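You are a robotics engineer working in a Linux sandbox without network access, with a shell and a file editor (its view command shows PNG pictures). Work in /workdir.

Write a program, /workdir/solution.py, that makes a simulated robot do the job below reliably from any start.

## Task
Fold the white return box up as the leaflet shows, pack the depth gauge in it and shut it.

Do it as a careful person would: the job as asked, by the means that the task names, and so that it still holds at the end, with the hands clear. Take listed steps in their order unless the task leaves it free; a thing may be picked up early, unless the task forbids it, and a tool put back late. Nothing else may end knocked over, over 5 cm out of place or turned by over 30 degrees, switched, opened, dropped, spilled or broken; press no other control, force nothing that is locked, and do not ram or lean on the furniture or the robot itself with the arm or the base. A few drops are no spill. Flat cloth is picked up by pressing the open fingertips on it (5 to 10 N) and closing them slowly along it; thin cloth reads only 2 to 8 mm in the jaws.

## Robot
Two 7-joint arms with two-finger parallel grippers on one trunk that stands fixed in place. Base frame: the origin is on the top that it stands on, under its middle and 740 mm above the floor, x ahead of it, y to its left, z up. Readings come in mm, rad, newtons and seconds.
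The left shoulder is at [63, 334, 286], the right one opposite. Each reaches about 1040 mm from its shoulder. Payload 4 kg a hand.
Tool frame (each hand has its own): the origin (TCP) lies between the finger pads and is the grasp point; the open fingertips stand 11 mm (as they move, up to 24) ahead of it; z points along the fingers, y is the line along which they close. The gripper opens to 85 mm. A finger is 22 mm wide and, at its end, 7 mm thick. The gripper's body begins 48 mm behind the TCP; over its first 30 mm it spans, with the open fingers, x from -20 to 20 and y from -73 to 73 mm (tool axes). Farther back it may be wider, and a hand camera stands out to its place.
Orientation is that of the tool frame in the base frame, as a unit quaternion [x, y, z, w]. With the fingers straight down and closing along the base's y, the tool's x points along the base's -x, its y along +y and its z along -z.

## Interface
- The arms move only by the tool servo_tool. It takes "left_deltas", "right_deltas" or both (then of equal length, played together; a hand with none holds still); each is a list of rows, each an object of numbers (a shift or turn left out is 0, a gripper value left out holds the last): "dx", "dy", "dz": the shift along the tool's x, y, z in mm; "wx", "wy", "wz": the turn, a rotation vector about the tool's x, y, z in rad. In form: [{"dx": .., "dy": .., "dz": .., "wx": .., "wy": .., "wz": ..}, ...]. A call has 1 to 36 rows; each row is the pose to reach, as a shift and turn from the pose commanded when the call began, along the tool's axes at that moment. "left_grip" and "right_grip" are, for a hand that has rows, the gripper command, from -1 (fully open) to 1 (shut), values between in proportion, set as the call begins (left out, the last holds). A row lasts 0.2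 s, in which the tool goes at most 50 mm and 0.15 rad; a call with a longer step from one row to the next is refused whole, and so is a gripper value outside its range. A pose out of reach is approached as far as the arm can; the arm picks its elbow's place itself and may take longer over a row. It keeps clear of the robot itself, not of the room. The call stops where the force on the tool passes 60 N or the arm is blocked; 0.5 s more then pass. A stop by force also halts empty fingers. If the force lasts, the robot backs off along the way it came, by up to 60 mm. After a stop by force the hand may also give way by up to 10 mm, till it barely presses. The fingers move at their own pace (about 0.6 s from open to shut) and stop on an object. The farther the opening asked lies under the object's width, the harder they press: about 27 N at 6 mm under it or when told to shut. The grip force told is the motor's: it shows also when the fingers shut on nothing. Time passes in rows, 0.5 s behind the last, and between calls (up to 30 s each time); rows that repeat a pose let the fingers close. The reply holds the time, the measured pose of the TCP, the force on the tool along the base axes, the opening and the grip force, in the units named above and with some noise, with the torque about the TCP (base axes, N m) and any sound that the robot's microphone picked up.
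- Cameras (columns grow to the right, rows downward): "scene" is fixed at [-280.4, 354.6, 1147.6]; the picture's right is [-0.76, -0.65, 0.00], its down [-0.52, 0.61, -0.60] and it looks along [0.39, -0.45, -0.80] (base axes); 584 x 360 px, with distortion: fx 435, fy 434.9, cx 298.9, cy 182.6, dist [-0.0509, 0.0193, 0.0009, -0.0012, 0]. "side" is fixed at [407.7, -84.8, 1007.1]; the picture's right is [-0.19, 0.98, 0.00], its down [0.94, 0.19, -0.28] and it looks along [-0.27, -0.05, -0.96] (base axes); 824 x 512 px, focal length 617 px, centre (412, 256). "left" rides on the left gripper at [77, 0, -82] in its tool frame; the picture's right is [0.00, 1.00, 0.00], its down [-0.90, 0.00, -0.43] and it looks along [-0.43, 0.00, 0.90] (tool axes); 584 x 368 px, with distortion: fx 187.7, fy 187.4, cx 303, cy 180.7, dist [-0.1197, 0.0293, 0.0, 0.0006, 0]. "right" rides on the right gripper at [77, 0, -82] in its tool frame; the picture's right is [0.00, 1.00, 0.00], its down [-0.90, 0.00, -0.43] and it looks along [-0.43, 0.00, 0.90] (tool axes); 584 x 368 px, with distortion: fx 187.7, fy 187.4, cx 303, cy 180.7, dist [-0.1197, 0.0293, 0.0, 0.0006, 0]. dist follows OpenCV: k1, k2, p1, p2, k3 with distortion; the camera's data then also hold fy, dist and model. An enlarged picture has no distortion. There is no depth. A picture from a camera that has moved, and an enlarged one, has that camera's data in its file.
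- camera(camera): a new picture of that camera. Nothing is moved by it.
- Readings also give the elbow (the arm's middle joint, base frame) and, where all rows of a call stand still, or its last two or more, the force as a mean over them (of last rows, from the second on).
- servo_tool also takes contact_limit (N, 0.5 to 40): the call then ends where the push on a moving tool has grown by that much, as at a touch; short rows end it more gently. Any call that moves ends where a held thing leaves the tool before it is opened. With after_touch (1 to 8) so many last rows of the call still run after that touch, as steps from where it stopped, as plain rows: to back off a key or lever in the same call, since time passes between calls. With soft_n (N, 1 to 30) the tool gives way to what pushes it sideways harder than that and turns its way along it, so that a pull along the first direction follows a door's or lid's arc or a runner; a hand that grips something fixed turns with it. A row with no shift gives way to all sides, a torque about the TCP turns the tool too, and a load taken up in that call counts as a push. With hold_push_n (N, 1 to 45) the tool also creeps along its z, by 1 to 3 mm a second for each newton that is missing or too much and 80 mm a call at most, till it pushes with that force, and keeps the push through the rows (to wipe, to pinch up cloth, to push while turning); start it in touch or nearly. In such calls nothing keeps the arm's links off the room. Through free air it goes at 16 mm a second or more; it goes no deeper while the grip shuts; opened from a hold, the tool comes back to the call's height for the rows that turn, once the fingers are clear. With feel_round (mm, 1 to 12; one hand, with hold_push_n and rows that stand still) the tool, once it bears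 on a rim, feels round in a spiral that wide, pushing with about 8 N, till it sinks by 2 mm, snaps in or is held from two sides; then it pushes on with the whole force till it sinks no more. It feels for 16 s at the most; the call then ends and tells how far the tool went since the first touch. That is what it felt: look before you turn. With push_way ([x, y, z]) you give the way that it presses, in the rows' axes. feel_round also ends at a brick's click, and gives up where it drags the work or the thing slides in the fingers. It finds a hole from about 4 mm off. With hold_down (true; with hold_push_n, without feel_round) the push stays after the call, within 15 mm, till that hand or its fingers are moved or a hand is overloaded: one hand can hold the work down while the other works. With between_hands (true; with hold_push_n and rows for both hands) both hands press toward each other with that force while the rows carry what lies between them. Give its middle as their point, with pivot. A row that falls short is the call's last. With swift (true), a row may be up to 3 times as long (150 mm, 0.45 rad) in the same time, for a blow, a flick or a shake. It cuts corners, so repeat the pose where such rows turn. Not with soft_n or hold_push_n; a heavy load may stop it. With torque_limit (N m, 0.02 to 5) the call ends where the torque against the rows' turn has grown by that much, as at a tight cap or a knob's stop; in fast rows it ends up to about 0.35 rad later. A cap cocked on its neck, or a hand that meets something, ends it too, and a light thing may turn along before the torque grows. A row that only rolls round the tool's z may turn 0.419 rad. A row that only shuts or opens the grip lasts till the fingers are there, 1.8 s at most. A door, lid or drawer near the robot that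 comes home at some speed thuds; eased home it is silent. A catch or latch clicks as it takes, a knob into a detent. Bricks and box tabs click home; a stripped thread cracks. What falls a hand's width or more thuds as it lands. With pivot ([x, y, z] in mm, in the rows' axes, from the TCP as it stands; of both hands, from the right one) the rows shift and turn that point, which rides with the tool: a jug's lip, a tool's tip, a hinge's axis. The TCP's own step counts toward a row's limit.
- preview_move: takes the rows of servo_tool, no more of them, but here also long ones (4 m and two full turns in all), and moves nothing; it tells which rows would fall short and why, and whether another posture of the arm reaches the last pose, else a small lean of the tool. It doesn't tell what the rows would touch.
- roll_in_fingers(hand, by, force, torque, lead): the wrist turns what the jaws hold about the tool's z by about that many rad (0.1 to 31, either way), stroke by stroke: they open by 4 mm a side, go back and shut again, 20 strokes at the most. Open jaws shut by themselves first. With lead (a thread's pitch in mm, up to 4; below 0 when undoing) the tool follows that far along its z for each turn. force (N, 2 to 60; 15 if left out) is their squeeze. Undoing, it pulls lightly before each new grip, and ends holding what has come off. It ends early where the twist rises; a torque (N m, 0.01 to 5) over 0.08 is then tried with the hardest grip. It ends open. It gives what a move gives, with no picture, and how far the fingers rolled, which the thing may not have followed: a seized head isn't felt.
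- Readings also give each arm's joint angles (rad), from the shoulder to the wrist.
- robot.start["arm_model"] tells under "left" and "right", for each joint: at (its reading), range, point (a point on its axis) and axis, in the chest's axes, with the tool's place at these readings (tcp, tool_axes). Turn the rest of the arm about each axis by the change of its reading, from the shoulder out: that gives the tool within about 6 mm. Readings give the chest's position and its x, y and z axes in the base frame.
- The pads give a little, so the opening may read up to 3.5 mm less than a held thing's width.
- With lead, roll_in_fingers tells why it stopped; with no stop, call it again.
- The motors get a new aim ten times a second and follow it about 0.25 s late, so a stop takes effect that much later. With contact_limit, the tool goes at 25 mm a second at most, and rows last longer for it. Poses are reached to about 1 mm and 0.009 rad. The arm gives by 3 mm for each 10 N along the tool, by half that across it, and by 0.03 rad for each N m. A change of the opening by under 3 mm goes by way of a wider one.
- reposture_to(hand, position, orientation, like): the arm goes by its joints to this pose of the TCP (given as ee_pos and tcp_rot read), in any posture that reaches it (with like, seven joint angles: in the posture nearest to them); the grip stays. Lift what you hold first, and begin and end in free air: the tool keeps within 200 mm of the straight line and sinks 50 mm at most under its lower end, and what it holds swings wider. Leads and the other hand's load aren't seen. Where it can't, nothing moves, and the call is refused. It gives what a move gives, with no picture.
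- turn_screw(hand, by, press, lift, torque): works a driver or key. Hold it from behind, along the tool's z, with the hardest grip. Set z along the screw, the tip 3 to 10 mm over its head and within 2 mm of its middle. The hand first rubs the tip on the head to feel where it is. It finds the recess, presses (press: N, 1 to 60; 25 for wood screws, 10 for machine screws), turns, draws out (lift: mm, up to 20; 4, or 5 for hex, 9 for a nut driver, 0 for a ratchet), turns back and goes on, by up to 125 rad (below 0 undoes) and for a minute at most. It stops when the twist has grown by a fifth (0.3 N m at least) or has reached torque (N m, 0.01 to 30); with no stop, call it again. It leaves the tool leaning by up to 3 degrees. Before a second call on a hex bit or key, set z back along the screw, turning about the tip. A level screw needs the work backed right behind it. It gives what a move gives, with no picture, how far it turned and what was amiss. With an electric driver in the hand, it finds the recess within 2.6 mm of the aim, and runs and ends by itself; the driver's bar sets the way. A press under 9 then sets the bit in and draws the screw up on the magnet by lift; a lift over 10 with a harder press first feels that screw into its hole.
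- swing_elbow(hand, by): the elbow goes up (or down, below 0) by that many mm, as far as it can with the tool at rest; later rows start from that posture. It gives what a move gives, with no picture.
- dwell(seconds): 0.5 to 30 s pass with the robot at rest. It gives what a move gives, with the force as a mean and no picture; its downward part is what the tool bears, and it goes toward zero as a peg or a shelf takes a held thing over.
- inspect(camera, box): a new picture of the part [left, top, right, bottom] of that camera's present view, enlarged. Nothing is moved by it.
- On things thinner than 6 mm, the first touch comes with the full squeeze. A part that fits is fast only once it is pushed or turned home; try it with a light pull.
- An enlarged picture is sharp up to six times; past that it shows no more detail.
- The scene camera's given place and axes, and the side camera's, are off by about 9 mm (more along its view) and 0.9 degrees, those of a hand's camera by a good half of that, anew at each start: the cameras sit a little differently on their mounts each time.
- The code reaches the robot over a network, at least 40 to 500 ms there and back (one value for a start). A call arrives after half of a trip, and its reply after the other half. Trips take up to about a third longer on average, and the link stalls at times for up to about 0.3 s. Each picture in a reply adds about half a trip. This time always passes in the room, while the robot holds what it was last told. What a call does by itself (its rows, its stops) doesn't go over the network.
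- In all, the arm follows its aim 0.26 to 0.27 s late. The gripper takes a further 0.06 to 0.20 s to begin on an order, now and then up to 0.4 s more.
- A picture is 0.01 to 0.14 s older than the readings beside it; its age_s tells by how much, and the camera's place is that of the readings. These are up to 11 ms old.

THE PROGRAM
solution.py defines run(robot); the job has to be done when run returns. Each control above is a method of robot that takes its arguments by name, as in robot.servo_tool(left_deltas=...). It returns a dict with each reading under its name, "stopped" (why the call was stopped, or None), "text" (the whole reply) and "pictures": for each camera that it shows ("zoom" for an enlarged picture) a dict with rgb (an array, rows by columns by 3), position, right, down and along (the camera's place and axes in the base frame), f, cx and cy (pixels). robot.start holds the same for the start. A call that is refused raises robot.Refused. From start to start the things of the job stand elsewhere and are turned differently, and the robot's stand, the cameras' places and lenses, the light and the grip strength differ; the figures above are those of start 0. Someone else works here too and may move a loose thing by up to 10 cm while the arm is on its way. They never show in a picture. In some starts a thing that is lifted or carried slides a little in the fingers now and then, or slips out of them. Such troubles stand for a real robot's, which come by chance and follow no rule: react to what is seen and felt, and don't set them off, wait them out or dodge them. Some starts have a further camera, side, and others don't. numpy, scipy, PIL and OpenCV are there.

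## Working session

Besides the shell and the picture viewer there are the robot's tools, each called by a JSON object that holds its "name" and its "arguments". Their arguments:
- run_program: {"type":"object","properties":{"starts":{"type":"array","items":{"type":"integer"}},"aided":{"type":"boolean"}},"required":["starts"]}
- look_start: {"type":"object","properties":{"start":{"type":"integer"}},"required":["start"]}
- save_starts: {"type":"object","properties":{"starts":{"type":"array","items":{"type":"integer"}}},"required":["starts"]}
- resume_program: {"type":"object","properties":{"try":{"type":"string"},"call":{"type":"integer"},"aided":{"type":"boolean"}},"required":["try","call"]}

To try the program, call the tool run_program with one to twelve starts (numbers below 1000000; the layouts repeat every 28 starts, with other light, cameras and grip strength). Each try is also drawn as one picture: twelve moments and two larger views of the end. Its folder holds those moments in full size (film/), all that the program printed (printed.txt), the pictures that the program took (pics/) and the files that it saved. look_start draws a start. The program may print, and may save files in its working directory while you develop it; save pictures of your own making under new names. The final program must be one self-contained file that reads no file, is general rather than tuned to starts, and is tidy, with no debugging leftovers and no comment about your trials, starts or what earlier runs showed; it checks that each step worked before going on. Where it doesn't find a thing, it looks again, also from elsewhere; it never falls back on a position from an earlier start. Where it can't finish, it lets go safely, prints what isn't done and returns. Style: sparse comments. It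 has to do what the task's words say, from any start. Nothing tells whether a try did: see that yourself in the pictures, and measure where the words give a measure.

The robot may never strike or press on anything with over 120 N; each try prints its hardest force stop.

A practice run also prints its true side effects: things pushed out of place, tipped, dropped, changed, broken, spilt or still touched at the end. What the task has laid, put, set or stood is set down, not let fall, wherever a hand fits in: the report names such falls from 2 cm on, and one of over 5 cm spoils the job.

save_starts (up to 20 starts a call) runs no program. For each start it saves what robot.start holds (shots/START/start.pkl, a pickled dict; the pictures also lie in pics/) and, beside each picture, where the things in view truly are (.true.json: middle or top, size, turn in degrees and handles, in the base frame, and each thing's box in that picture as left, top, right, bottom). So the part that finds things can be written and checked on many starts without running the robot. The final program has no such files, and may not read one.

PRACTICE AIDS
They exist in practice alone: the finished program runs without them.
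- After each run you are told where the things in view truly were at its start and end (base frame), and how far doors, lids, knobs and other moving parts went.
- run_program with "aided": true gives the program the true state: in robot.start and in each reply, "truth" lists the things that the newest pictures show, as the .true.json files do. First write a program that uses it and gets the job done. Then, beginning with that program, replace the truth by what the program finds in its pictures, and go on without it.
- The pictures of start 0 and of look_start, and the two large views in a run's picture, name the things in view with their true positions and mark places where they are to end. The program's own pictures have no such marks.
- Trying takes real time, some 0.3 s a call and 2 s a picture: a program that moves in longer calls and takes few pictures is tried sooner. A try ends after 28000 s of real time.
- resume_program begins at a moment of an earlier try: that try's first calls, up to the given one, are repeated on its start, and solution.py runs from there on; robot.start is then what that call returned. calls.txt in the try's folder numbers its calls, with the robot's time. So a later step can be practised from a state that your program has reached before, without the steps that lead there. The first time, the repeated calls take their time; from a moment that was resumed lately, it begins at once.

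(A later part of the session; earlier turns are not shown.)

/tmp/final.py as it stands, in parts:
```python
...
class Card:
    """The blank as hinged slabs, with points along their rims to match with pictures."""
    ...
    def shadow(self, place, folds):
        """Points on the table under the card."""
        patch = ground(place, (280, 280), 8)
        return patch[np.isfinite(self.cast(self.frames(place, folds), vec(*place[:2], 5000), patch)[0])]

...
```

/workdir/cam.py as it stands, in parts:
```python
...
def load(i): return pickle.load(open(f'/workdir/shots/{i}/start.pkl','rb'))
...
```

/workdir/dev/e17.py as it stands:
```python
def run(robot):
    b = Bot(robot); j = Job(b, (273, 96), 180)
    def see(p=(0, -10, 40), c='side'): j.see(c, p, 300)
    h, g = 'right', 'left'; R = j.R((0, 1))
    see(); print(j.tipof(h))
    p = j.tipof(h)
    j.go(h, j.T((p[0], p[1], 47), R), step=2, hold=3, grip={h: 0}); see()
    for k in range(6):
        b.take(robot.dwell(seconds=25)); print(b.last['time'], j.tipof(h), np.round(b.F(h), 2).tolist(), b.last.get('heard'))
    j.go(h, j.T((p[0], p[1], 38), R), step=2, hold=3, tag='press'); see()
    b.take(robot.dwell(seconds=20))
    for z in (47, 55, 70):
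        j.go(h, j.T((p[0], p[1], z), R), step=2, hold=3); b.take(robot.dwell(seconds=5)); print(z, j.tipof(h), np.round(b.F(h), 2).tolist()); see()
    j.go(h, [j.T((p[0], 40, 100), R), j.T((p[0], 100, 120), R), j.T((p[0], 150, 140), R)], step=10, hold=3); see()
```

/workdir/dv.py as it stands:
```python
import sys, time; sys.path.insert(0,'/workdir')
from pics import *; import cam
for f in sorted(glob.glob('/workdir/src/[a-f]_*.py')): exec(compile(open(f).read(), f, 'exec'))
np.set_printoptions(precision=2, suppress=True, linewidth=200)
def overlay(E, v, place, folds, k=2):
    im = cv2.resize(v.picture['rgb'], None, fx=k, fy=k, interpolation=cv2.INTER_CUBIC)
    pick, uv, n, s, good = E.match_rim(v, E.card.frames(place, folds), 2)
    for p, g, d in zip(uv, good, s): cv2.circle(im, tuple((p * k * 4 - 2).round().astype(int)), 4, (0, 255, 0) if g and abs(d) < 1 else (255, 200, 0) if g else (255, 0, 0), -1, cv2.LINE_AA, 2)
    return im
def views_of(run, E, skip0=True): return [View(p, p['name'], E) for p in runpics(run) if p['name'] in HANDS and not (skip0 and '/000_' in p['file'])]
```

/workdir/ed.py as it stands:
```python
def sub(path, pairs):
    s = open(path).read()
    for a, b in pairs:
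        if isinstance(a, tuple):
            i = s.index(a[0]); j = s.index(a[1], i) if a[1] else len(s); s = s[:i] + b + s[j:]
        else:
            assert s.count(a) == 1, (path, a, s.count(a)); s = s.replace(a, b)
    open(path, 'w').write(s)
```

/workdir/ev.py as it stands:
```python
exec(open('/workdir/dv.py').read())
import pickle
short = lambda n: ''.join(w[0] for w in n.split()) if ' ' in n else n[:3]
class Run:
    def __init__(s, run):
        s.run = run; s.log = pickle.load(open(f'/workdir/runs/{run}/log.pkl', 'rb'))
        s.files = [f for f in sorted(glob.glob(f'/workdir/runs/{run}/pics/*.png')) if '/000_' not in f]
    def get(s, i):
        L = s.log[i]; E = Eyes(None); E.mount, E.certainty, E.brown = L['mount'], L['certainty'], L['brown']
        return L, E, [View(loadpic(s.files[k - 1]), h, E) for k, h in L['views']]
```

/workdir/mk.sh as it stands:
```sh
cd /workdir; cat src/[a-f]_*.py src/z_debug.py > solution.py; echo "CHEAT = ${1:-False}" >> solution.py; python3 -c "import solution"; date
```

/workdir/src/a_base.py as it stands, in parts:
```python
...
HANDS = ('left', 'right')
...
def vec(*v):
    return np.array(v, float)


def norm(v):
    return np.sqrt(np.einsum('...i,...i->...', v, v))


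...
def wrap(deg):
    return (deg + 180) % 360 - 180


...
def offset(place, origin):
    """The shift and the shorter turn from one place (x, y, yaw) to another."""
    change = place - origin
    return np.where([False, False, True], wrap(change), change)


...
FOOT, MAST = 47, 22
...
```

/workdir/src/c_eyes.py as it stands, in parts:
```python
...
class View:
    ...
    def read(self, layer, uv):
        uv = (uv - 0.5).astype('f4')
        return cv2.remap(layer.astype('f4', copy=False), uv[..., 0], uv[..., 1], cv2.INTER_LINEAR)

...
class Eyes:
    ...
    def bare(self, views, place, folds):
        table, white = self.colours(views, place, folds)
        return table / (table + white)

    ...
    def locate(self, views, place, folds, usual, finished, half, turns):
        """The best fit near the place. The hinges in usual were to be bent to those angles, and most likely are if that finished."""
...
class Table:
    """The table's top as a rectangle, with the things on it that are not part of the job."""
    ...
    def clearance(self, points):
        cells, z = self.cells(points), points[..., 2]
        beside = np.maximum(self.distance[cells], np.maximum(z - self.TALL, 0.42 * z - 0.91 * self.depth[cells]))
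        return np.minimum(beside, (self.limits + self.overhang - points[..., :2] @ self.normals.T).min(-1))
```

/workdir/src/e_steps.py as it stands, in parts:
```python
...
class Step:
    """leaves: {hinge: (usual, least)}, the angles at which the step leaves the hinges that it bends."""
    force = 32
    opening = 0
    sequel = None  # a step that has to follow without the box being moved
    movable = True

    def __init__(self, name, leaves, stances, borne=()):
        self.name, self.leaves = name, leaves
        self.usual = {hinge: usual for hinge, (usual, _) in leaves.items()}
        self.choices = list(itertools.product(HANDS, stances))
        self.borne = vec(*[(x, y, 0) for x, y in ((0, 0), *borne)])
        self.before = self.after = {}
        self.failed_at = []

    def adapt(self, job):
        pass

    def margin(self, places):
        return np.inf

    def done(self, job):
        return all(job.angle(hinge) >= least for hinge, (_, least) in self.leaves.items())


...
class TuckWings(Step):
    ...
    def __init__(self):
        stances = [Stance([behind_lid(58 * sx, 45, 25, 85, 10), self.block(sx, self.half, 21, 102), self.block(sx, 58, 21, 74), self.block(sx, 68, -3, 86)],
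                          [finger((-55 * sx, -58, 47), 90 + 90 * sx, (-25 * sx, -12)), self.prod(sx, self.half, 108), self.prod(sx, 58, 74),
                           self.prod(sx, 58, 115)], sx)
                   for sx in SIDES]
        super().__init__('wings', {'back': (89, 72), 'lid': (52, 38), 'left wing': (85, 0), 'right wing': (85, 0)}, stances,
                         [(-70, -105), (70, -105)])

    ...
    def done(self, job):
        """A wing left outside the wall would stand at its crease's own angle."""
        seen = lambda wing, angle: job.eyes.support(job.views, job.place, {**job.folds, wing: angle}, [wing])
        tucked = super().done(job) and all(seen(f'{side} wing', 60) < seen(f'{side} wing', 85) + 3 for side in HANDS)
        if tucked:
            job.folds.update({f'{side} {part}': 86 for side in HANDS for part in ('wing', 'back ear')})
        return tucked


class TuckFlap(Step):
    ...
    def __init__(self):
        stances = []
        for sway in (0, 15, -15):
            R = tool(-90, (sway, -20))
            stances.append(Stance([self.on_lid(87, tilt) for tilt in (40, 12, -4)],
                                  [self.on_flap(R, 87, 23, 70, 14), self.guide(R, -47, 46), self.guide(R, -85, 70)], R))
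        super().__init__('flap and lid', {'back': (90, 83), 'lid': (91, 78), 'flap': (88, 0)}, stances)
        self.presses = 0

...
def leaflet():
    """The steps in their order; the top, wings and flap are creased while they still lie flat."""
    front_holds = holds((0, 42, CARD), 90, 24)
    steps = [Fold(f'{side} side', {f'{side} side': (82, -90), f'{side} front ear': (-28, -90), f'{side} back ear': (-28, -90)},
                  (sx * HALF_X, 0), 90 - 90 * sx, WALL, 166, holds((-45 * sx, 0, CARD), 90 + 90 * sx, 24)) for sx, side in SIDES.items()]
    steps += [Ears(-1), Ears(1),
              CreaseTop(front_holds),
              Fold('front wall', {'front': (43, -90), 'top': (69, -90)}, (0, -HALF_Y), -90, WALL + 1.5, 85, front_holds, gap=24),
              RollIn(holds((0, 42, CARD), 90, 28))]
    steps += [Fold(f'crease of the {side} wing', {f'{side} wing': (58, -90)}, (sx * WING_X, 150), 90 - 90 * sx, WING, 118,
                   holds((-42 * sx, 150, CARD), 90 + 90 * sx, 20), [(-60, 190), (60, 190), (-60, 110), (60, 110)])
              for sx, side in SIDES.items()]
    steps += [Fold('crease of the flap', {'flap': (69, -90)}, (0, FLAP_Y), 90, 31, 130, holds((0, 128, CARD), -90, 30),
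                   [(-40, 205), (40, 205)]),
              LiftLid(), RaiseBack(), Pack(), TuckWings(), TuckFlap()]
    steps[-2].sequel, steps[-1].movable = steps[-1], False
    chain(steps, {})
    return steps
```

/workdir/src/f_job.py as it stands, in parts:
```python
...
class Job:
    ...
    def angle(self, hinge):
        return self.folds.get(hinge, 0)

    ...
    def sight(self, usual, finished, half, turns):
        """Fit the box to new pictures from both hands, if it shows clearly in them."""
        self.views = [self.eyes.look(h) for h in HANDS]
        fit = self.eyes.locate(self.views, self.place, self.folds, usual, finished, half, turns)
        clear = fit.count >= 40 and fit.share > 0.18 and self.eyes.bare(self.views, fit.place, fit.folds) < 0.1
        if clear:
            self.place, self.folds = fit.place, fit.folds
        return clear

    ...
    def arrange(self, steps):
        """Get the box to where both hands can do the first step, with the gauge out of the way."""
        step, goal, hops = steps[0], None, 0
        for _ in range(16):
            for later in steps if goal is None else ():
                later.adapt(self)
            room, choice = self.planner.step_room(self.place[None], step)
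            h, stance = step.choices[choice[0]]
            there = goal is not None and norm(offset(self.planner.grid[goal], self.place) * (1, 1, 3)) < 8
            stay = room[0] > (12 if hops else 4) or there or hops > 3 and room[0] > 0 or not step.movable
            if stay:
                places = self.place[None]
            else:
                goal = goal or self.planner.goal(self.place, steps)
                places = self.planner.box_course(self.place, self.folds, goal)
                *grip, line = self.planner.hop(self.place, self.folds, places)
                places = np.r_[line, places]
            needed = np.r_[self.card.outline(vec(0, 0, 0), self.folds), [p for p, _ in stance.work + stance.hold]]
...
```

```bash
cd /workdir && python3 mb.py 078_start31 62 63 | cut -c1-150; python3 mb.py 078_start31 65 66 | cut -c1-150;  python3 mb.py 078_start50 90 91 | cut -c1-150; python3 mb.py 078_start39 1 6 | cut -c1-170
```

```text
469 lower l -56,162,135 o85 F 0,0,-1 | r 56,-57,46 o0 F 0,-1,12  
470 lower l -58,162,107 o85 F 0,1,-0 | r 56,-57,46 o0 F 0,-1,12  
471 act l -58,63,121 o85 F -0,-0,0 | r 56,-57,46 o0 F -0,-1,13  
472 act l -64,21,102 o85 F 0,1,0 | r 56,-57,46 o0 F 0,-1,12  
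473 act l -50,20,101 o85 F -1,1,0 | r 56,-57,46 o0 F 0,-1,12  
474 act l -50,20,102 o85 F -1,0,1 | r 56,-58,53 o0 F -0,-0,0  
475 act l -50,20,102 o85 F 0,-1,1 | r 120,3,92 o0 F 1,-0,-0  
476 act l -50,20,102 o85 F -1,1,1 | r 100,3,91 o0 F 1,1,-0  
477 both l -36,21,101 o85 F -4,1,2 | r 88,3,91 o0 F 4,-0,-1  
478 both l -36,10,91 o85 F -3,1,0 | r 87,-6,79 o0 F 4,-1,1  
479 both l -35,3,79 o85 F -4,-0,1 | r 87,-12,67 o0 F 3,0,1  
480 both l -47,2,78 o85 F 0,0,1 | r 98,-12,65 o0 F 0,-0,-0  
481 act l -47,2,78 o85 F -2,1,1 | r 126,-11,75 o0 F 0,-0,-0  
482 act l -43,1,78 o86 F -0,0,2 | r 126,-11,75 o0 F -0,0,-0  
483 act l -42,18,99 o85 F -0,1,0 | r 126,-11,75 o0 F 0,0,0  
484 rise l -43,18,215 o85 F -0,1,1 | r 127,-13,194 o0 F -0,0,1  
0,0 0 {'lw': 61, 'bac': 46, 'lid': 21, 'inn': 95, 'fla': 67, 'top': 84, 'rw': 61, 'fro': 90}
-2,-5 0 {'lw': 62, 'bac': 49, 'lid': 31, 'inn': 95, 'fla': 67, 'top': 84, 'rw': 61, 'fro': 89}
496 lower l -59,135,143 o85 F -0,1,0 | r 55,-57,47 o0 F -1,-1,12  
497 lower l -58,135,114 o85 F 0,-0,-0 | r 54,-57,47 o0 F -2,-1,12  
498 act l -58,63,121 o85 F 0,-0,1 | r 55,-57,47 o0 F -1,-1,12  
499 act l -63,21,101 o85 F 0,1,0 | r 55,-57,47 o0 F -1,-1,12  
500 act l -49,21,101 o85 F 0,1,0 | r 55,-57,47 o0 F -1,-1,12  
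501 act l -49,21,101 o85 F 0,0,1 | r 55,-58,53 o0 F -0,-0,-0  
502 act l -49,21,101 o85 F 0,0,0 | r 120,2,92 o0 F 0,1,0  
503 act l -49,21,101 o85 F -1,0,0 | r 100,2,92 o0 F 1,0,0  
504 both l -36,21,101 o86 F -4,1,1 | r 88,1,91 o0 F 4,-1,-1  
505 both l -35,11,91 o85 F -3,1,-0 | r 86,-7,80 o0 F 4,-1,1  
506 both l -35,3,79 o85 F -2,0,2 | r 87,-14,66 o0 F 3,-0,-1  
507 both l -47,2,78 o85 F 0,-0,0 | r 98,-14,66 o0 F 0,0,-0  
508 act l -47,2,78 o85 F -0,0,0 | r 127,-14,76 o0 F 0,0,-1  
509 act l -43,2,77 o85 F 0,-0,2 | r 127,-14,75 o0 F -0,-0,0  
510 act l -42,18,99 o85 F 0,0,2 | r 127,-14,75 o0 F 1,1,1  
511 rise l -42,18,215 o85 F -0,0,1 | r 127,-13,192 o0 F 0,-0,1  
0,0 0 {'lw': 62, 'bac': 49, 'lid': 31, 'inn': 95, 'fla': 67, 'top': 84, 'rw': 61, 'fro': 90}
-2,-2 -1 {'lw': 85, 'bac': 88, 'lid': 57, 'inn': 95, 'fla': 67, 'top': 84, 'rw': 86, 'fro': 89}
653 lower l -57,166,135 o85 F -0,1,0 | r 55,-58,47 o0 F 0,-1,14  
654 lower l -59,166,105 o85 F 0,-0,-0 | r 55,-58,47 o0 F -1,-0,13  
655 act l -57,62,122 o85 F -0,0,0 | r 55,-58,47 o0 F -0,-0,13  
656 act l -62,19,101 o85 F 0,0,0 | r 55,-58,47 o0 F -1,-0,13  
657 act l -49,19,102 o85 F -2,1,0 | r 56,-59,46 o0 F -0,-1,13  
658 act l -49,19,102 o85 F -0,-0,0 | r 55,-60,53 o0 F -0,-0,-0  
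659 act l -49,19,102 o85 F -1,1,1 | r 120,1,92 o0 F -0,1,0  
660 act l -49,19,102 o85 F -0,1,1 | r 99,1,92 o0 F 1,-0,-0  
661 both l -35,20,102 o86 F -4,2,2 | r 87,0,92 o0 F 5,-1,-1  
662 both l -34,10,90 o86 F -4,1,2 | r 88,-9,80 o0 F 4,-1,1  
663 both l -34,1,78 o86 F -3,1,2 | r 88,-15,66 o0 F 4,-2,0  
664 both l -45,2,79 o85 F 0,-0,0 | r 97,-14,66 o0 F -0,0,-0  
665 act l -45,2,79 o85 F 0,1,0 | r 127,-14,77 o0 F -0,0,0  
666 act l -42,1,77 o86 F -0,0,3 | r 127,-14,77 o0 F -0,-0,0  
667 act l -42,17,99 o85 F -0,0,0 | r 127,-14,77 o0 F -1,0,0  
668 rise l -43,17,215 o85 F -0,0,1 | r 125,-16,195 o0 F 0,-0,1  
0,0 0 {'fro': 89, 'top': 86, 'inn': 93, 'lw': 61, 'bac': 44, 'lid': 20, 'rw': 60, 'fla': 68}
-2,-7 -1 {'fro': 89, 'top': 86, 'inn': 93, 'lw': 61, 'bac': 50, 'lid': 31, 'rw': 60, 'fla': 68}
32 lower l -442,346,378 o85 F -0,1,-1 | r -2,159,41 o85 F -0,-0,-0  
33 lower l -442,346,378 o85 F 0,0,-0 | r -3,158,12 o85 F -0,-0,-0  
34 press l -442,346,378 o85 F 0,0,-0 | r -3,159,3 o85 F -1,-2,16  
35 press l -442,346,378 o85 F -0,-0,0 | r -3,159,3 o85 F 1,-1,16  
36 slide l -442,346,378 o85 F -0,0,0 | r 156,-48,-0 o88 F 1,4,10  
37 slide l -442,346,378 o85 F 0,0,0 | r 156,-48,-0 o88 F 2,4,10  
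38 rise l -442,346,378 o85 F -0,-0,-0 | r 153,-50,203 o85 F -1,-0,1  
41 travel l -442,346,378 o85 F -0,0,0 | r 213,45,205 o85 F 0,-0,0  
44 lower l -442,346,378 o85 F 0,0,-0 | r 212,45,42 o85 F -1,-1,-0  
45 lower l -442,346,378 o85 F -0,0,0 | r 211,45,12 o85 F 0,0,-0  
46 press l -442,346,378 o85 F -0,0,0 | r 213,45,3 o86 F -3,0,14  
47 press l -442,346,378 o85 F -0,0,0 | r 213,45,3 o86 F -2,-1,16  
48 slide l -442,346,378 o85 F -0,-0,0 | r 227,-48,3 o87 F 1,4,14  
49 slide l -442,346,378 o85 F 0,0,-0 | r 227,-48,3 o87 F 1,4,13  
50 rise l -442,346,378 o85 F 0,0,1 | r 225,-52,18 o85 F 1,-1,2 row 3 (right hand): the held thing left the tool; 
51 rise l -442,346,378 o85 F -0,0,-0 | r 223,-53,205 o85 F -0,0,0  
54 travel l -442,346,378 o85 F -0,0,-0 | r 233,-24,203 o85 F -0,-0,0  
57 lower l -442,346,378 o85 F 0,-0,0 | r 233,-25,43 o85 F -0,1,0  
58 lower l -442,346,378 o85 F 0,-0,-0 | r 233,-25,12 o85 F 0,0,-0  
59 press l -442,346,378 o85 F 0,-0,-0 | r 232,-25,3 o86 F -2,-0,15  
60 press l -442,346,378 o85 F -0,0,0 | r 232,-24,3 o86 F -2,-1,18  
61 slide l -442,346,378 o85 F 0,-1,-0 | r 232,-36,4 o86 F -2,0,4 row 11 (right hand): the force on the tool passed 
62 slide l -442,346,378 o85 F -0,-0,-0 | r 232,-36,3 o86 F -1,0,4  
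63 rise l -442,346,378 o85 F 0,-0,-0 | r 232,-36,203 o85 F -0,-0,1  
0,0 0 {'fro': 0, 'rw': 0, 'top': 0, 'bac': 0, 'inn': 0, 'fla': 0, 'lid': 0, 'lw': 0}
14,-71 -60 {'fro': 0, 'rw': 0, 'top': 0, 'bac': 0, 'inn': 0, 'fla': 1, 'lid': 0, 'lw': 1}
14,-71 -60 {'fro': 0, 'rw': 0, 'top': 0, 'bac': 0, 'inn': 0, 'fla': 1, 'lid': 0, 'lw': 1}
5,-49 -84 {'fro': 0, 'rw': 0, 'top': 0, 'bac': 0, 'inn': 0, 'fla': 0, 'lid': 0, 'lw': 1}
5,-49 -84 {'fro': 0, 'rw': 0, 'top': 0, 'bac': 0, 'inn': 0, 'fla': 0, 'lid': 0, 'lw': 1}
5,-37 -90 {'fro': 0, 'rw': 0, 'top': 0, 'bac': 0, 'inn': 0, 'fla': 0, 'lid': 0, 'lw': 1}
```

```bash
cd /workdir && cat e28.py; cat > e31.py <<'EOF'
"""GLOB: for each press-slide: how deep the flat card lay in a foot, and the miss"""
exec(open('/workdir/ev.py').read())
import glob, os, re
card = Card(); feet = vec((0, 0), (63, 334), (63, -334))
for d in sorted(glob.glob('runs/' + sys.argv[1])):
    log = pickle.load(open(d + '/log.pkl', 'rb')); st = pickle.load(open(d + '/state_00.pkl', 'rb'))['start']
    feet = vec((0, 0), *[(vec(*st['chest position']) + vec(*st['arm_model'][h]['point'][0]))[:2] for h in HANDS])
    out, last = [], None
    for L in log:
        tp, tf = L['truth']
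        if tp is None or any(abs(a) > 20 for a in tf.values()): break
        if last is None or norm(offset(tp, last)) > 2:
            sh = card.shadow(tp, {})
            out.append('%s(%s)' % (','.join('%.0f' % x for x in tp), ','.join('%.0f' % x for x in np.minimum(norm(sh[:, None, :2] - feet).min(0) - FOOT, 99))))
        last = tp
    offs = re.findall(r'off (\S+)', open(d + '/printed.txt').read().split('\n0 ')[0])
    print(d[5:], *out, '| off', *offs)
EOF
python3 e31.py '07[678]*'
```

```text
"""python3 e28.py RUN STEP: feasible places of a step"""
exec(open('/workdir/e25.py').read().split('class Done')[0])
steps = leaflet()[k:]
for s in steps: s.adapt(job)
toll = P.toll(steps[0].before); places = P.grid[toll < 7]; room, ch = P.step_room(places, steps[0], -15)
print([(t, int((room > t).sum())) for t in (0, 5, 10, 15, 20)])
for i in np.argsort(-room)[:25]: print(I(places[i]), steps[0].choices[ch[i]][0][0], ch[i], '%.0f' % room[i], end=' | ')
076_start0 188,-146,67(-43,99,53) 276,-30,80(-11,99,99) 293,-8,84(6,99,99) | off -22,-30,-10 -6,-9,-7
076_start12 175,-203,171(73,99,-44) 245,-57,-154(54,99,99) 259,-7,-122(52,99,99) 245,17,-104(46,99,99) | off 24,-57,-44 18,-28,-22 4,-3,-5
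076_start15 89,-168,177(-12,99,-43) | off
076_start16 368,405,-56(99,99,99) 294,421,-18(99,55,99) 293,390,22(99,72,99) 303,367,41(99,55,99) 302,360,48(99,32,99) | off -45,-0,-38 -7,29,-28 3,7,-9
076_start20 494,324,138(99,99,99) 500,150,126(99,99,99) | off 39,51,6
076_start22 93,-181,158(7,99,-44) 132,-83,173(-24,99,-32) 190,15,-174(23,99,91) 199,68,-144(37,99,99) 199,74,-137(33,91,99) | off -48,-103,-27 -11,-65,-44 -2,-12,-15 -2,-6,-8 -2,-6,-6
076_start25 182,-86,111(-7,99,32) 210,-57,119(-2,99,47) 218,-42,128(13,99,49) | off -9,-16,-11
076_start27 241,-110,81(-30,99,93) 290,-12,87(3,99,99) | off -9,-12,-3
076_start4 253,-36,101(-23,99,99) | off 2,-6,0
076_start7 190,-243,-68(99,99,-37) 284,-274,-126(99,99,32) 337,-267,-158(99,99,99) 332,-289,175(99,99,99) | off 24,-15,54 36,12,42 12,-9,25
076_start8 192,88,-13(17,33,99) 196,-44,-4(37,99,99) 243,-196,21(44,99,55) 237,-299,79(99,99,-46) 260,-330,111(99,99,-47) 315,-309,133(99,99,5) | off -24,76,-24 -57,24,-49 -83,2,-61 -40,-9,-29 -5,-7,-7
076_start9 170,-157,54(-43,99,39) 279,-36,81(-8,99,99) | off
077_start29 190,-22,69(-44,99,99) 258,-80,121(47,99,30) 343,-75,154(99,99,91) 323,-41,179(99,99,99) | off -63,-40,-60 24,-35,-27
077_start30 101,-92,57(-42,99,59) 300,-14,15(99,99,99) | off -20,6,5
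077_start33 144,-106,93(-37,99,57) 302,-9,31(99,99,99) | off -18,11,21
077_start38 283,-125,61(19,99,99) 306,-22,74(11,99,99) | off 6,-23,-16
077_start41 214,-122,78(-37,99,76) 291,-9,87(4,99,99) | off -8,-8,-3
077_start42 257,-402,19(99,99,11) 362,-376,76(99,99,15) 356,-355,112(99,99,32) 327,-356,135(99,99,53) 327,-359,135(99,99,55) | off 1,23,-34 34,5,-27 6,4,-5
077_start46 214,-99,86(-34,99,88) 246,-58,87(-41,99,99) | off
077_start47 159,-108,52(-43,99,69) 295,-44,68(8,99,99) 317,-25,84(30,99,99) | off -25,-24,-22 -3,-5,-6
077_start49 211,-120,62(-44,99,90) 227,-117,24(7,99,80) 286,-103,-12(99,99,99) 298,-105,-28(99,99,99) | off -73,-16,54 -15,-3,18
077_start51 172,-115,113(15,99,1) 221,-85,124(42,99,14) 220,-81,128(43,99,10) | off -19,-25,-16
077_start52 196,-158,33(-27,99,42) 341,-49,22(99,99,99) | off -19,-49,22
077_start54 151,-144,144(42,99,-43) 200,-94,138(48,99,-19) 213,-84,135(44,99,-5) | off -20,-14,8 -7,-4,5
078_start15 89,-168,177(-12,99,-43) | off
078_start25 182,-85,111(-7,99,33) 208,-57,120(1,99,46) 218,-42,128(13,99,49) | off -12,-17,-10
078_start29 190,-22,69(-44,99,99) 241,-77,112(9,99,46) 319,-53,162(99,99,99) | off -79,-37,-68 -1,-14,-18
078_start31 154,-41,-177(-13,99,20) 217,-36,160(49,99,39) 221,-39,154(50,99,42) 234,-49,151(63,99,39) 236,-63,141(60,99,29) | off -3,4,10 -5,12,11
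078_start34 269,-367,-42(99,99,21) | off
078_start39 240,-339,-57(99,99,-15) 188,-390,-117(99,99,-43) 202,-370,-141(99,99,-37) 212,-363,-147(99,99,-39) 224,-350,-154(99,99,-27) 337,-328,149(99,99,83) 338,-330,149(99,99,84) | off -91,-50,63 -38,-29,19 -16,-9,6 -2,13,9
078_start43 88,-169,177(-12,99,-43) | off
078_start46 214,-99,86(-34,99,88) 239,-63,86(-46,99,99) | off
078_start49 211,-120,62(-44,99,90) 254,-160,115(99,99,-29) 272,-146,126(99,99,-10) | off -47,-19,-35 -9,-6,-4
078_start50 93,-181,158(7,99,-44) 154,-31,-177(-13,99,28) 188,48,-147(18,99,99) 183,58,-143(16,99,99) 196,75,-139(32,90,99) 195,75,-136(31,88,99) 196,82,-130(25,80,99) | off -24,-52,-17 -12,-32,-17 -3,-5,-9 -4,-6,-6
078_start51 172,-115,113(15,99,1) 247,-118,100(13,99,30) 269,-121,93(26,99,51) | off -33,2,10 -11,-1,3
078_start53 182,-85,111(-7,99,33) 209,-55,118(-7,99,49) 213,-49,122(3,99,51) | off -10,-17,-12 -7,-10,-8 -6,-9,-7 -5,-7,-6
```

```bash
cd /workdir && rm -rf src_bak8 && cp -r src src_bak8 && cat > /tmp/p4.py <<'EOF'
import sys; sys.path.insert(0, '/workdir')
from ed import sub
sub('src/e_steps.py', [
 ("    movable = True\n", ""),
 ("steps[-2].sequel, steps[-1].movable = steps[-1], False", "steps[-2].sequel = steps[-1]"),
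 ("{'back': (89, 72), 'lid': (52, 38),", "{'back': (89, 76), 'lid': (54, 42),"),
 ("85) + 3 for side", "85) + 20 for side"),
 ("'flap': (88, 0)}", "'flap': (88, 45)}"),
])
sub('src/f_job.py', [
 ("or not step.movable", "or self.angle('back') > 70"),
 ("""        clear = fit.count >= 40 and fit.share > 0.18 and self.eyes.bare(self.views, fit.place, fit.folds) < 0.1
""", """        clear = (fit.count >= 40 and fit.share > 0.18 and self.eyes.bare(self.views, fit.place, fit.folds) < 0.1
                 and self.planner.table.clearance(fit.place * (1, 1, 0)) > 20)
"""),
])
EOF
python3 /tmp/p4.py && bash mk.sh && python3 - <<'EOF'
exec(open('/workdir/ev.py').read())
s = pickle.load(open('runs/078_start39/state_13.pkl', 'rb')); T = Table.__new__(Table); T.__dict__.update(s['table'])
for p in ((435,-60,0),(415,-41,0),(415,-400,0),(345,-270,0),(381,-279,0)): print(p, T.clearance(vec(*p)))
r = Run('078_start39')
for i in range(76, 85): print(i, r.log[i]['place'].round(), r.log[i]['truth'][0], r.log[i]['half'], r.log[i]['ok'])
EOF
python3 e17.py 078_start39 79
```

```text
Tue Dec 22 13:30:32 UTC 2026
(435, -60, 0) -5.0
(415, -41, 0) -5.0
(415, -400, 0) 192.9898987322333
(345, -270, 0) 157.78820596099706
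(381, -279, 0) 136.4213562373095
76 [ 380. -282. -290.] [ 380. -281.   70.] 40 True
77 [ 384. -279. -289.] [ 383. -281.   71.] 130 True
78 [ 384. -279. -289.] [ 383. -281.   71.] 130 True
79 [ 435.  -60. -224.] [ 345. -270.   71.] 130 True
80 [ 415.  -41. -224.] [ 345. -270.   71.] 130 True
81 [ 416.  -42. -224.] [ 345. -270.   71.] 130 True
82 [ 417.  -42. -224.] [ 345. -270.   71.] 130 True
83 [ 417.  -42. -224.] [ 345. -270.   71.] 130 True
84 [ 425.  -33. -226.] [ 345. -270.   71.] 130 True
79 wrong before: {'lbe': (82, 89), 'rbe': (82, 89), 'top': (82, 87), 'inn': (96, 92), 'fla': (69, 58), 'bac': (89, 84), 'lid': (57, 73)}
   from [  35.  -129.9   68.9] to [  30.  -135.6   67.8] bac 89>88 lid 57>57 sh 0.01 n 1 sup -214
   from [  83.  -150.7   65.9] to [  90.  -150.5   64.9] bac 89>89 lid 57>57 sh 0.23 n 42 sup 268
```

```bash
cd /workdir && python3 - <<'EOF'
exec(open('/workdir/ev.py').read())
r = Run('078_start39')
for i in (79, 80, 81, 82):
    L, E, V = r.get(i); tp, tf = L['truth']; b = r.log[79]['before']
    fit = E.locate(V, *b, {}, True, 250, range(-180, 180, 4))
    print(i, wrap(fit.place - tp).round(1), fit.share, fit.count, E.bare(V, fit.place, fit.folds), fit.folds['lid'], fit.folds['back'])
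EOF
```

```text
79 [  3.3   0.7 179.9] 0.5 70 0.041430406741152136 57.731417673214494 86.11917535761401
80 [-1.   2.2 -0.4] 0.4437299035369775 138 0.0 64.99615438848159 91.26979721857403
81 [-1.   1.9 -0.3] 0.40822784810126583 129 0.0 64.40693528258038 91.63665310490822
82 [-1.1  1.7 -0.4] 0.4222222222222222 133 0.0 64.09933919259912 91.60372920558709
```

{"name": "run_program", "arguments": {"starts": [56,58,60,61,63,64,65,66,68,69,70,72], "aided": true}}

```text
start 56: the program ran to its end; ended at 968 s after 461 calls; force stops 0; side effects: none; picture: runs/079_start56/film.png
truly, at the start (base frame, mm): white return box middle [188.0, -146.0, 2.0], turned 67.0 degrees; depth gauge middle [163.0, 56.0, 10.0], turned -146.0 degrees; white return box inside top [186.0, -145.0, 3.0], turned 67.0 degrees; white return box right front ear middle [303.0, -86.0, 2.0], turned to -0.0 degrees (shut 90.0, open 0.0); white return box right side middle [228.0, -53.0, 2.0], turned to 0.0 degrees (shut 90.0, open 0.0); white return box inner wall middle [304.0, -196.0, 2.0], turned to 0.0 degrees (shut 90.0, open 0.0); white return box wall top middle [284.0, -187.0, 2.0], turned to -0.0 degrees (shut 90.0, open 0.0); white return box front wall middle [263.0, -178.0, 2.0], turned to -0.0 degrees (shut 90.0, open 0.0); white return box right back ear middle [154.0, -22.0, 2.0], turned to 0.0 degrees (shut 90.0, open 0.0); white return box back wall middle [113.0, -114.0, 2.0], turned to -0.0 degrees (shut 90.0, open 0.0); white return box right lid wing middle [77.0, 1.0, 2.0], turned to 0.0 degrees (shut 90.0, open 0.0); white return box left front ear middle [224.0, -271.0, 2.0], turned to -0.0 degrees (shut 90.0, open 0.0); white return box left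 side middle [148.0, -239.0, 2.0], turned to 0.0 degrees (shut 90.0, open 0.0); white return box lid middle [43.0, -84.0, 2.0], turned to -0.0 degrees (shut 90.0, open 0.0)
truly, at the end (base frame, mm): white return box middle [298.0, 14.0, 2.0], turned -12.0 degrees; depth gauge middle [296.0, 11.0, 13.0], turned 168.0 degrees; white return box inside top [298.0, 15.0, 3.0], turned -12.0 degrees; white return box lid middle [299.0, 18.0, 38.0], turned to 91.9 degrees (shut 90.0, open 0.0); white return box wall top middle [286.0, -44.0, 41.0], turned to 87.5 degrees (shut 90.0, open 0.0); white return box back wall middle [310.0, 74.0, 21.0], turned to 90.6 degrees (shut 90.0, open 0.0); white return box inner wall middle [287.0, -40.0, 22.0], turned to 91.5 degrees (shut 90.0, open 0.0); white return box lid flap middle [287.0, -37.0, 20.0], turned to 88.5 degrees (shut 90.0, open 0.0); white return box front wall middle [285.0, -47.0, 21.0], turned to 89.2 degrees (shut 90.0, open 0.0); white return box right lid wing middle [374.0, 1.0, 24.0], turned to 87.1 degrees (shut 90.0, open 0.0); white return box left lid wing middle [222.0, 32.0, 24.0], turned to 87.0 degrees (shut 90.0, open 0.0); white return box right back ear middle [368.0, 59.0, 21.0], turned to 90.0 degrees (shut 90.0, open 0.0); white return box left back ear middle [251.0, 83.0, 21.0], turned to 90.0 degrees (shut 90.0, open 0.0); white return box right side middle [378.0, -3.0, 21.0], turned to 89.4 degrees (shut 90.0, open 0.0); white return box left side middle [218.0, 30.0, 21.0], turned to 89.2 degrees (shut 90.0, open 0.0); white return box right front ear middle [342.0, -55.0, 21.0], turned to 89.5 degrees (shut 90.0, open 0.0)
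truly, parts that move: white return box right front ear turns from 90 (shut) to 0 (open) degrees: -0 at the start, -71.2 to 150 on the way, 89.5 at the end; white return box right side turns from 90 (shut) to 0 (open) degrees: 0 at the start, 0 to 158.8 on the way, 89.4 at the end; white return box inner wall turns from 90 (shut) to 0 (open) degrees: 0 at the start, 0 to 106.7 on the way, 91.5 at the end; white return box wall top turns from 90 (shut) to 0 (open) degrees: -0 at the start, -0 to 138.9 on the way, 87.5 at the end; white return box front wall turns from 90 (shut) to 0 (open) degrees: -0 at the start, -0 to 90.8 on the way, 89.2 at the end; white return box right back ear turns from 90 (shut) to 0 (open) degrees: 0 at the start, -71.2 to 150.9 on the way, 90 at the end; white return box back wall turns from 90 (shut) to 0 (open) degrees: -0 at the start, -0.3 to 90.7 on the way, 90.6 at the end; white return box right lid wing turns from 90 (shut) to 0 (open) degrees: 0 at the start, 0 to 109.2 on the way, 87.1 at the end
left side: the gauge has slid in the fingers and touches the table
  gauge 330,-343,130 -> 300,-500,90
  > 281,-22,81 off -19,-22,-9
0 LEFT SIDE t186 281,-21,81 r3 r13
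  L7   ls 84/84 
1 RIGHT SIDE t233 279,-20,80 l1 r13
  L10   rs 83/83 
2 RIGHT EARS t273 279,-21,81 l1 r13
  L13  [ 1.8  0.5 -0.2] rfe 82/82 rbe 82/84 
  > 300,-61,170 off 
3 LEFT EARS t356 300,-61,170 r5 r28
  L18   lfe 82/83 lbe 80/83 
4 TOP t395 301,-60,170 l1 r30
  L20n FAILED  
  L21   top 66/74 
5 FRONT WALL t446 300,-61,170 l1 r30
  L23n FAILED  
  L24   top 70/68 fro 43/43 
6 INNER WALL t487 300,-63,171 l4 r29
   heard click, click
  L27   inn 96/99 top 82/80 fro 89/89 
7 LEFT WING t538 300,-62,170 r5 r28
  L30   lw 57/60 
8 RIGHT WING t589 297,-62,171 l2 r19
  L33   rw 55/58 
  > 299,-60,50 off 
  > 301,19,-10 off 
9 FLAP t691 301,19,-10 l1 r30
  L40   fla 73/70 
10 LID OFF THE TABLE t732 300,18,-10 l3 r29
  L43   bac 25/24 
11 BACK WALL t767 300,19,-10 l1 r30
  L46   bac 49/47 lid 19/21 
12 DEPTH GAUGE t805 301,19,-10 r0 r30
depth gauge: the gauge has slid in the fingers and touches the table
12 DEPTH GAUGE t836 301,19,-10 l0 r30
  gauge 345,-318,120 -> 300,15,170
13 WINGS t872 301,19,-10 l0 r21
  L53   bac 89/90 rw 85/86 lid 57/56 lw 85/86 
14 FLAP AND LID t922 298,14,-11 l1 r30
  L56  [ 2.7 -1.7  0.4] bac 90/91 lid 91/92 fla 88/88 
The box is folded, packed and shut.
real 646 cpu 61 elbows 10 [94.8 37.9  1.8]

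start 58: the program ran to its end; ended at 904 s after 421 calls; force stops 0; side effects: none; picture: runs/079_start58/film.png
truly, at the start (base frame, mm): white return box middle [101.0, -92.0, 2.0], turned 57.0 degrees; depth gauge middle [252.0, 84.0, 10.0], turned -45.0 degrees; white return box inside top [100.0, -91.0, 3.0], turned 57.0 degrees; white return box inner wall middle [207.0, -162.0, 2.0], turned to 0.0 degrees (shut 90.0, open 0.0); white return box wall top middle [188.0, -150.0, 2.0], turned to -0.0 degrees (shut 90.0, open 0.0); white return box front wall middle [169.0, -137.0, 2.0], turned to -0.0 degrees (shut 90.0, open 0.0); white return box left front ear middle [115.0, -222.0, 2.0], turned to -0.0 degrees (shut 90.0, open 0.0); white return box right front ear middle [225.0, -53.0, 2.0], turned to -0.0 degrees (shut 90.0, open 0.0)
truly, at the end (base frame, mm): white return box middle [317.0, 167.0, 2.0], turned -160.0 degrees; depth gauge middle [315.0, 173.0, 13.0], turned 19.0 degrees; white return box inside top [318.0, 166.0, 3.0], turned -160.0 degrees; white return box lid middle [319.0, 163.0, 38.0], turned to 92.0 degrees (shut 90.0, open 0.0); white return box wall top middle [297.0, 222.0, 41.0], turned to 83.7 degrees (shut 90.0, open 0.0); white return box back wall middle [338.0, 109.0, 21.0], turned to 90.6 degrees (shut 90.0, open 0.0); white return box inner wall middle [298.0, 219.0, 22.0], turned to 95.2 degrees (shut 90.0, open 0.0); white return box lid flap middle [300.0, 216.0, 20.0], turned to 88.3 degrees (shut 90.0, open 0.0); white return box front wall middle [296.0, 225.0, 21.0], turned to 89.2 degrees (shut 90.0, open 0.0); white return box left lid wing middle [391.0, 191.0, 24.0], turned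 to 87.0 degrees (shut 90.0, open 0.0); white return box left back ear middle [393.0, 133.0, 21.0], turned to 90.0 degrees (shut 90.0, open 0.0); white return box right back ear middle [281.0, 92.0, 21.0], turned to 90.0 degrees (shut 90.0, open 0.0); white return box left side middle [394.0, 195.0, 21.0], turned to 89.3 degrees (shut 90.0, open 0.0); white return box right side middle [240.0, 139.0, 21.0], turned to 89.3 degrees (shut 90.0, open 0.0); white return box right front ear middle [243.0, 202.0, 21.0], turned to 89.5 degrees (shut 90.0, open 0.0)
truly, parts that move: white return box inner wall turns from 90 (shut) to 0 (open) degrees: 0 at the start, 0 to 109.2 on the way, 95.2 at the end; white return box wall top turns from 90 (shut) to 0 (open) degrees: -0 at the start, -0 to 139 on the way, 83.7 at the end; white return box front wall turns from 90 (shut) to 0 (open) degrees: -0 at the start, -0 to 90.8 on the way, 89.2 at the end; white return box left front ear turns from 90 (shut) to 0 (open) degrees: -0 at the start, -73.2 to 151.6 on the way, 89.5 at the end; white return box right front ear turns from 90 (shut) to 0 (open) degrees: -0 at the start, -58.1 to 147.5 on the way, 89.5 at the end; white return box right side turns from 90 (shut) to 0 (open) degrees: 0 at the start, -0.1 to 155.3 on the way, 89.3 at the end; white return box right back ear turns from 90 (shut) to 0 (open) degrees: 0 at the start, -58.1 to 149.1 on the way, 90 at the end; white return box right lid wing turns from 90 (shut) to 0 (open) degrees: 0 at the start, -0.1 to 112.3 on the way, 87 at the end
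  gauge 248,88,312 -> 500,350,360
  > 284,3,32 off -16,3,2
0 LEFT SIDE t163 284,3,32 r3 r29
  L6   ls 82/83 
1 RIGHT SIDE t206 286,3,33 l2 r16
  L9   rs 82/82 
2 RIGHT EARS t247 286,2,32 l2 r10
  L12   rfe 80/80 rbe 79/81 
3 LEFT EARS t287 286,3,32 r3 r7
  L15   lfe 80/83 lbe 82/82 
  > 304,98,160 off 
4 TOP t367 304,98,160 l1 r25
  L20   top 77/75 
5 FRONT WALL t412 302,98,160 l1 r24
  L23   top 72/70 fro 41/43 
6 INNER WALL t453 302,96,160 l4 r25
   heard click, click
  L26   inn 96/98 top 82/81 fro 88/89 
7 LEFT WING t510 301,98,160 l0 r18
  L29   lw 57/62 
  > 320,160,200 off 
8 RIGHT WING t593 320,160,200 r3 r29
  L34   rw 52/59 
9 FLAP t635 323,161,200 r3 r29
  L37   fla 68/68 
10 LID OFF THE TABLE t695 323,160,200 r6 r28
  L40   bac 25/25 
11 BACK WALL t728 322,161,199 r5 r28
  L43   bac 49/47 lid 20/21 
12 DEPTH GAUGE t768 321,160,199 l0 r22
  gauge 500,341,10 -> 321,165,19
13 WINGS t808 321,161,199 r3 r28
  L49  [-1.6  0.9 -0.3] rw 85/84 bac 88/89 lid 53/51 lw 85/84 
14 FLAP AND LID t861 315,167,200 r5 r28
  L52  [-3.2  0.3  0.1] bac 88/91 lid 91/92 fla 88/88 
The box is folded, packed and shut.
real 604 cpu 49 elbows 13 [89.5 37.3  1.7]

start 60: the program ran to its end; ended at 961 s after 427 calls; force stops 0; side effects: none; picture: runs/079_start60/film.png
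truly, at the start (base frame, mm): white return box middle [253.0, -36.0, 2.0], turned 101.0 degrees; depth gauge middle [195.0, 183.0, 10.0], turned 16.0 degrees; white return box inside top [251.0, -36.0, 3.0], turned 101.0 degrees; white return box left front ear middle [353.0, -119.0, 2.0], turned to -0.0 degrees (shut 90.0, open 0.0); white return box inner wall middle [377.0, -11.0, 2.0], turned to -0.0 degrees (shut 90.0, open 0.0); white return box left side middle [273.0, -135.0, 2.0], turned to 0.0 degrees (shut 90.0, open 0.0); white return box wall top middle [355.0, -15.0, 2.0], turned to -0.0 degrees (shut 90.0, open 0.0); white return box front wall middle [332.0, -20.0, 2.0], turned to -0.0 degrees (shut 90.0, open 0.0); white return box left back ear middle [194.0, -151.0, 2.0], turned to 0.0 degrees (shut 90.0, open 0.0); white return box right front ear middle [314.0, 79.0, 2.0], turned to -0.0 degrees (shut 90.0, open 0.0); white return box back wall middle [173.0, -52.0, 2.0], turned to -0.0 degrees (shut 90.0, open 0.0); white return box right side middle [233.0, 63.0, 2.0], turned to 0.0 degrees (shut 90.0, open 0.0); white return box left lid wing middle [114.0, -157.0, 2.0], turned to 0.0 degrees (shut 90.0, open 0.0); white return box lid middle [99.0, -67.0, 2.0], turned to -0.0 degrees (shut 90.0, open 0.0); white return box right back ear middle [154.0, 47.0, 2.0], turned to 0.0 degrees (shut 90.0, open 0.0)
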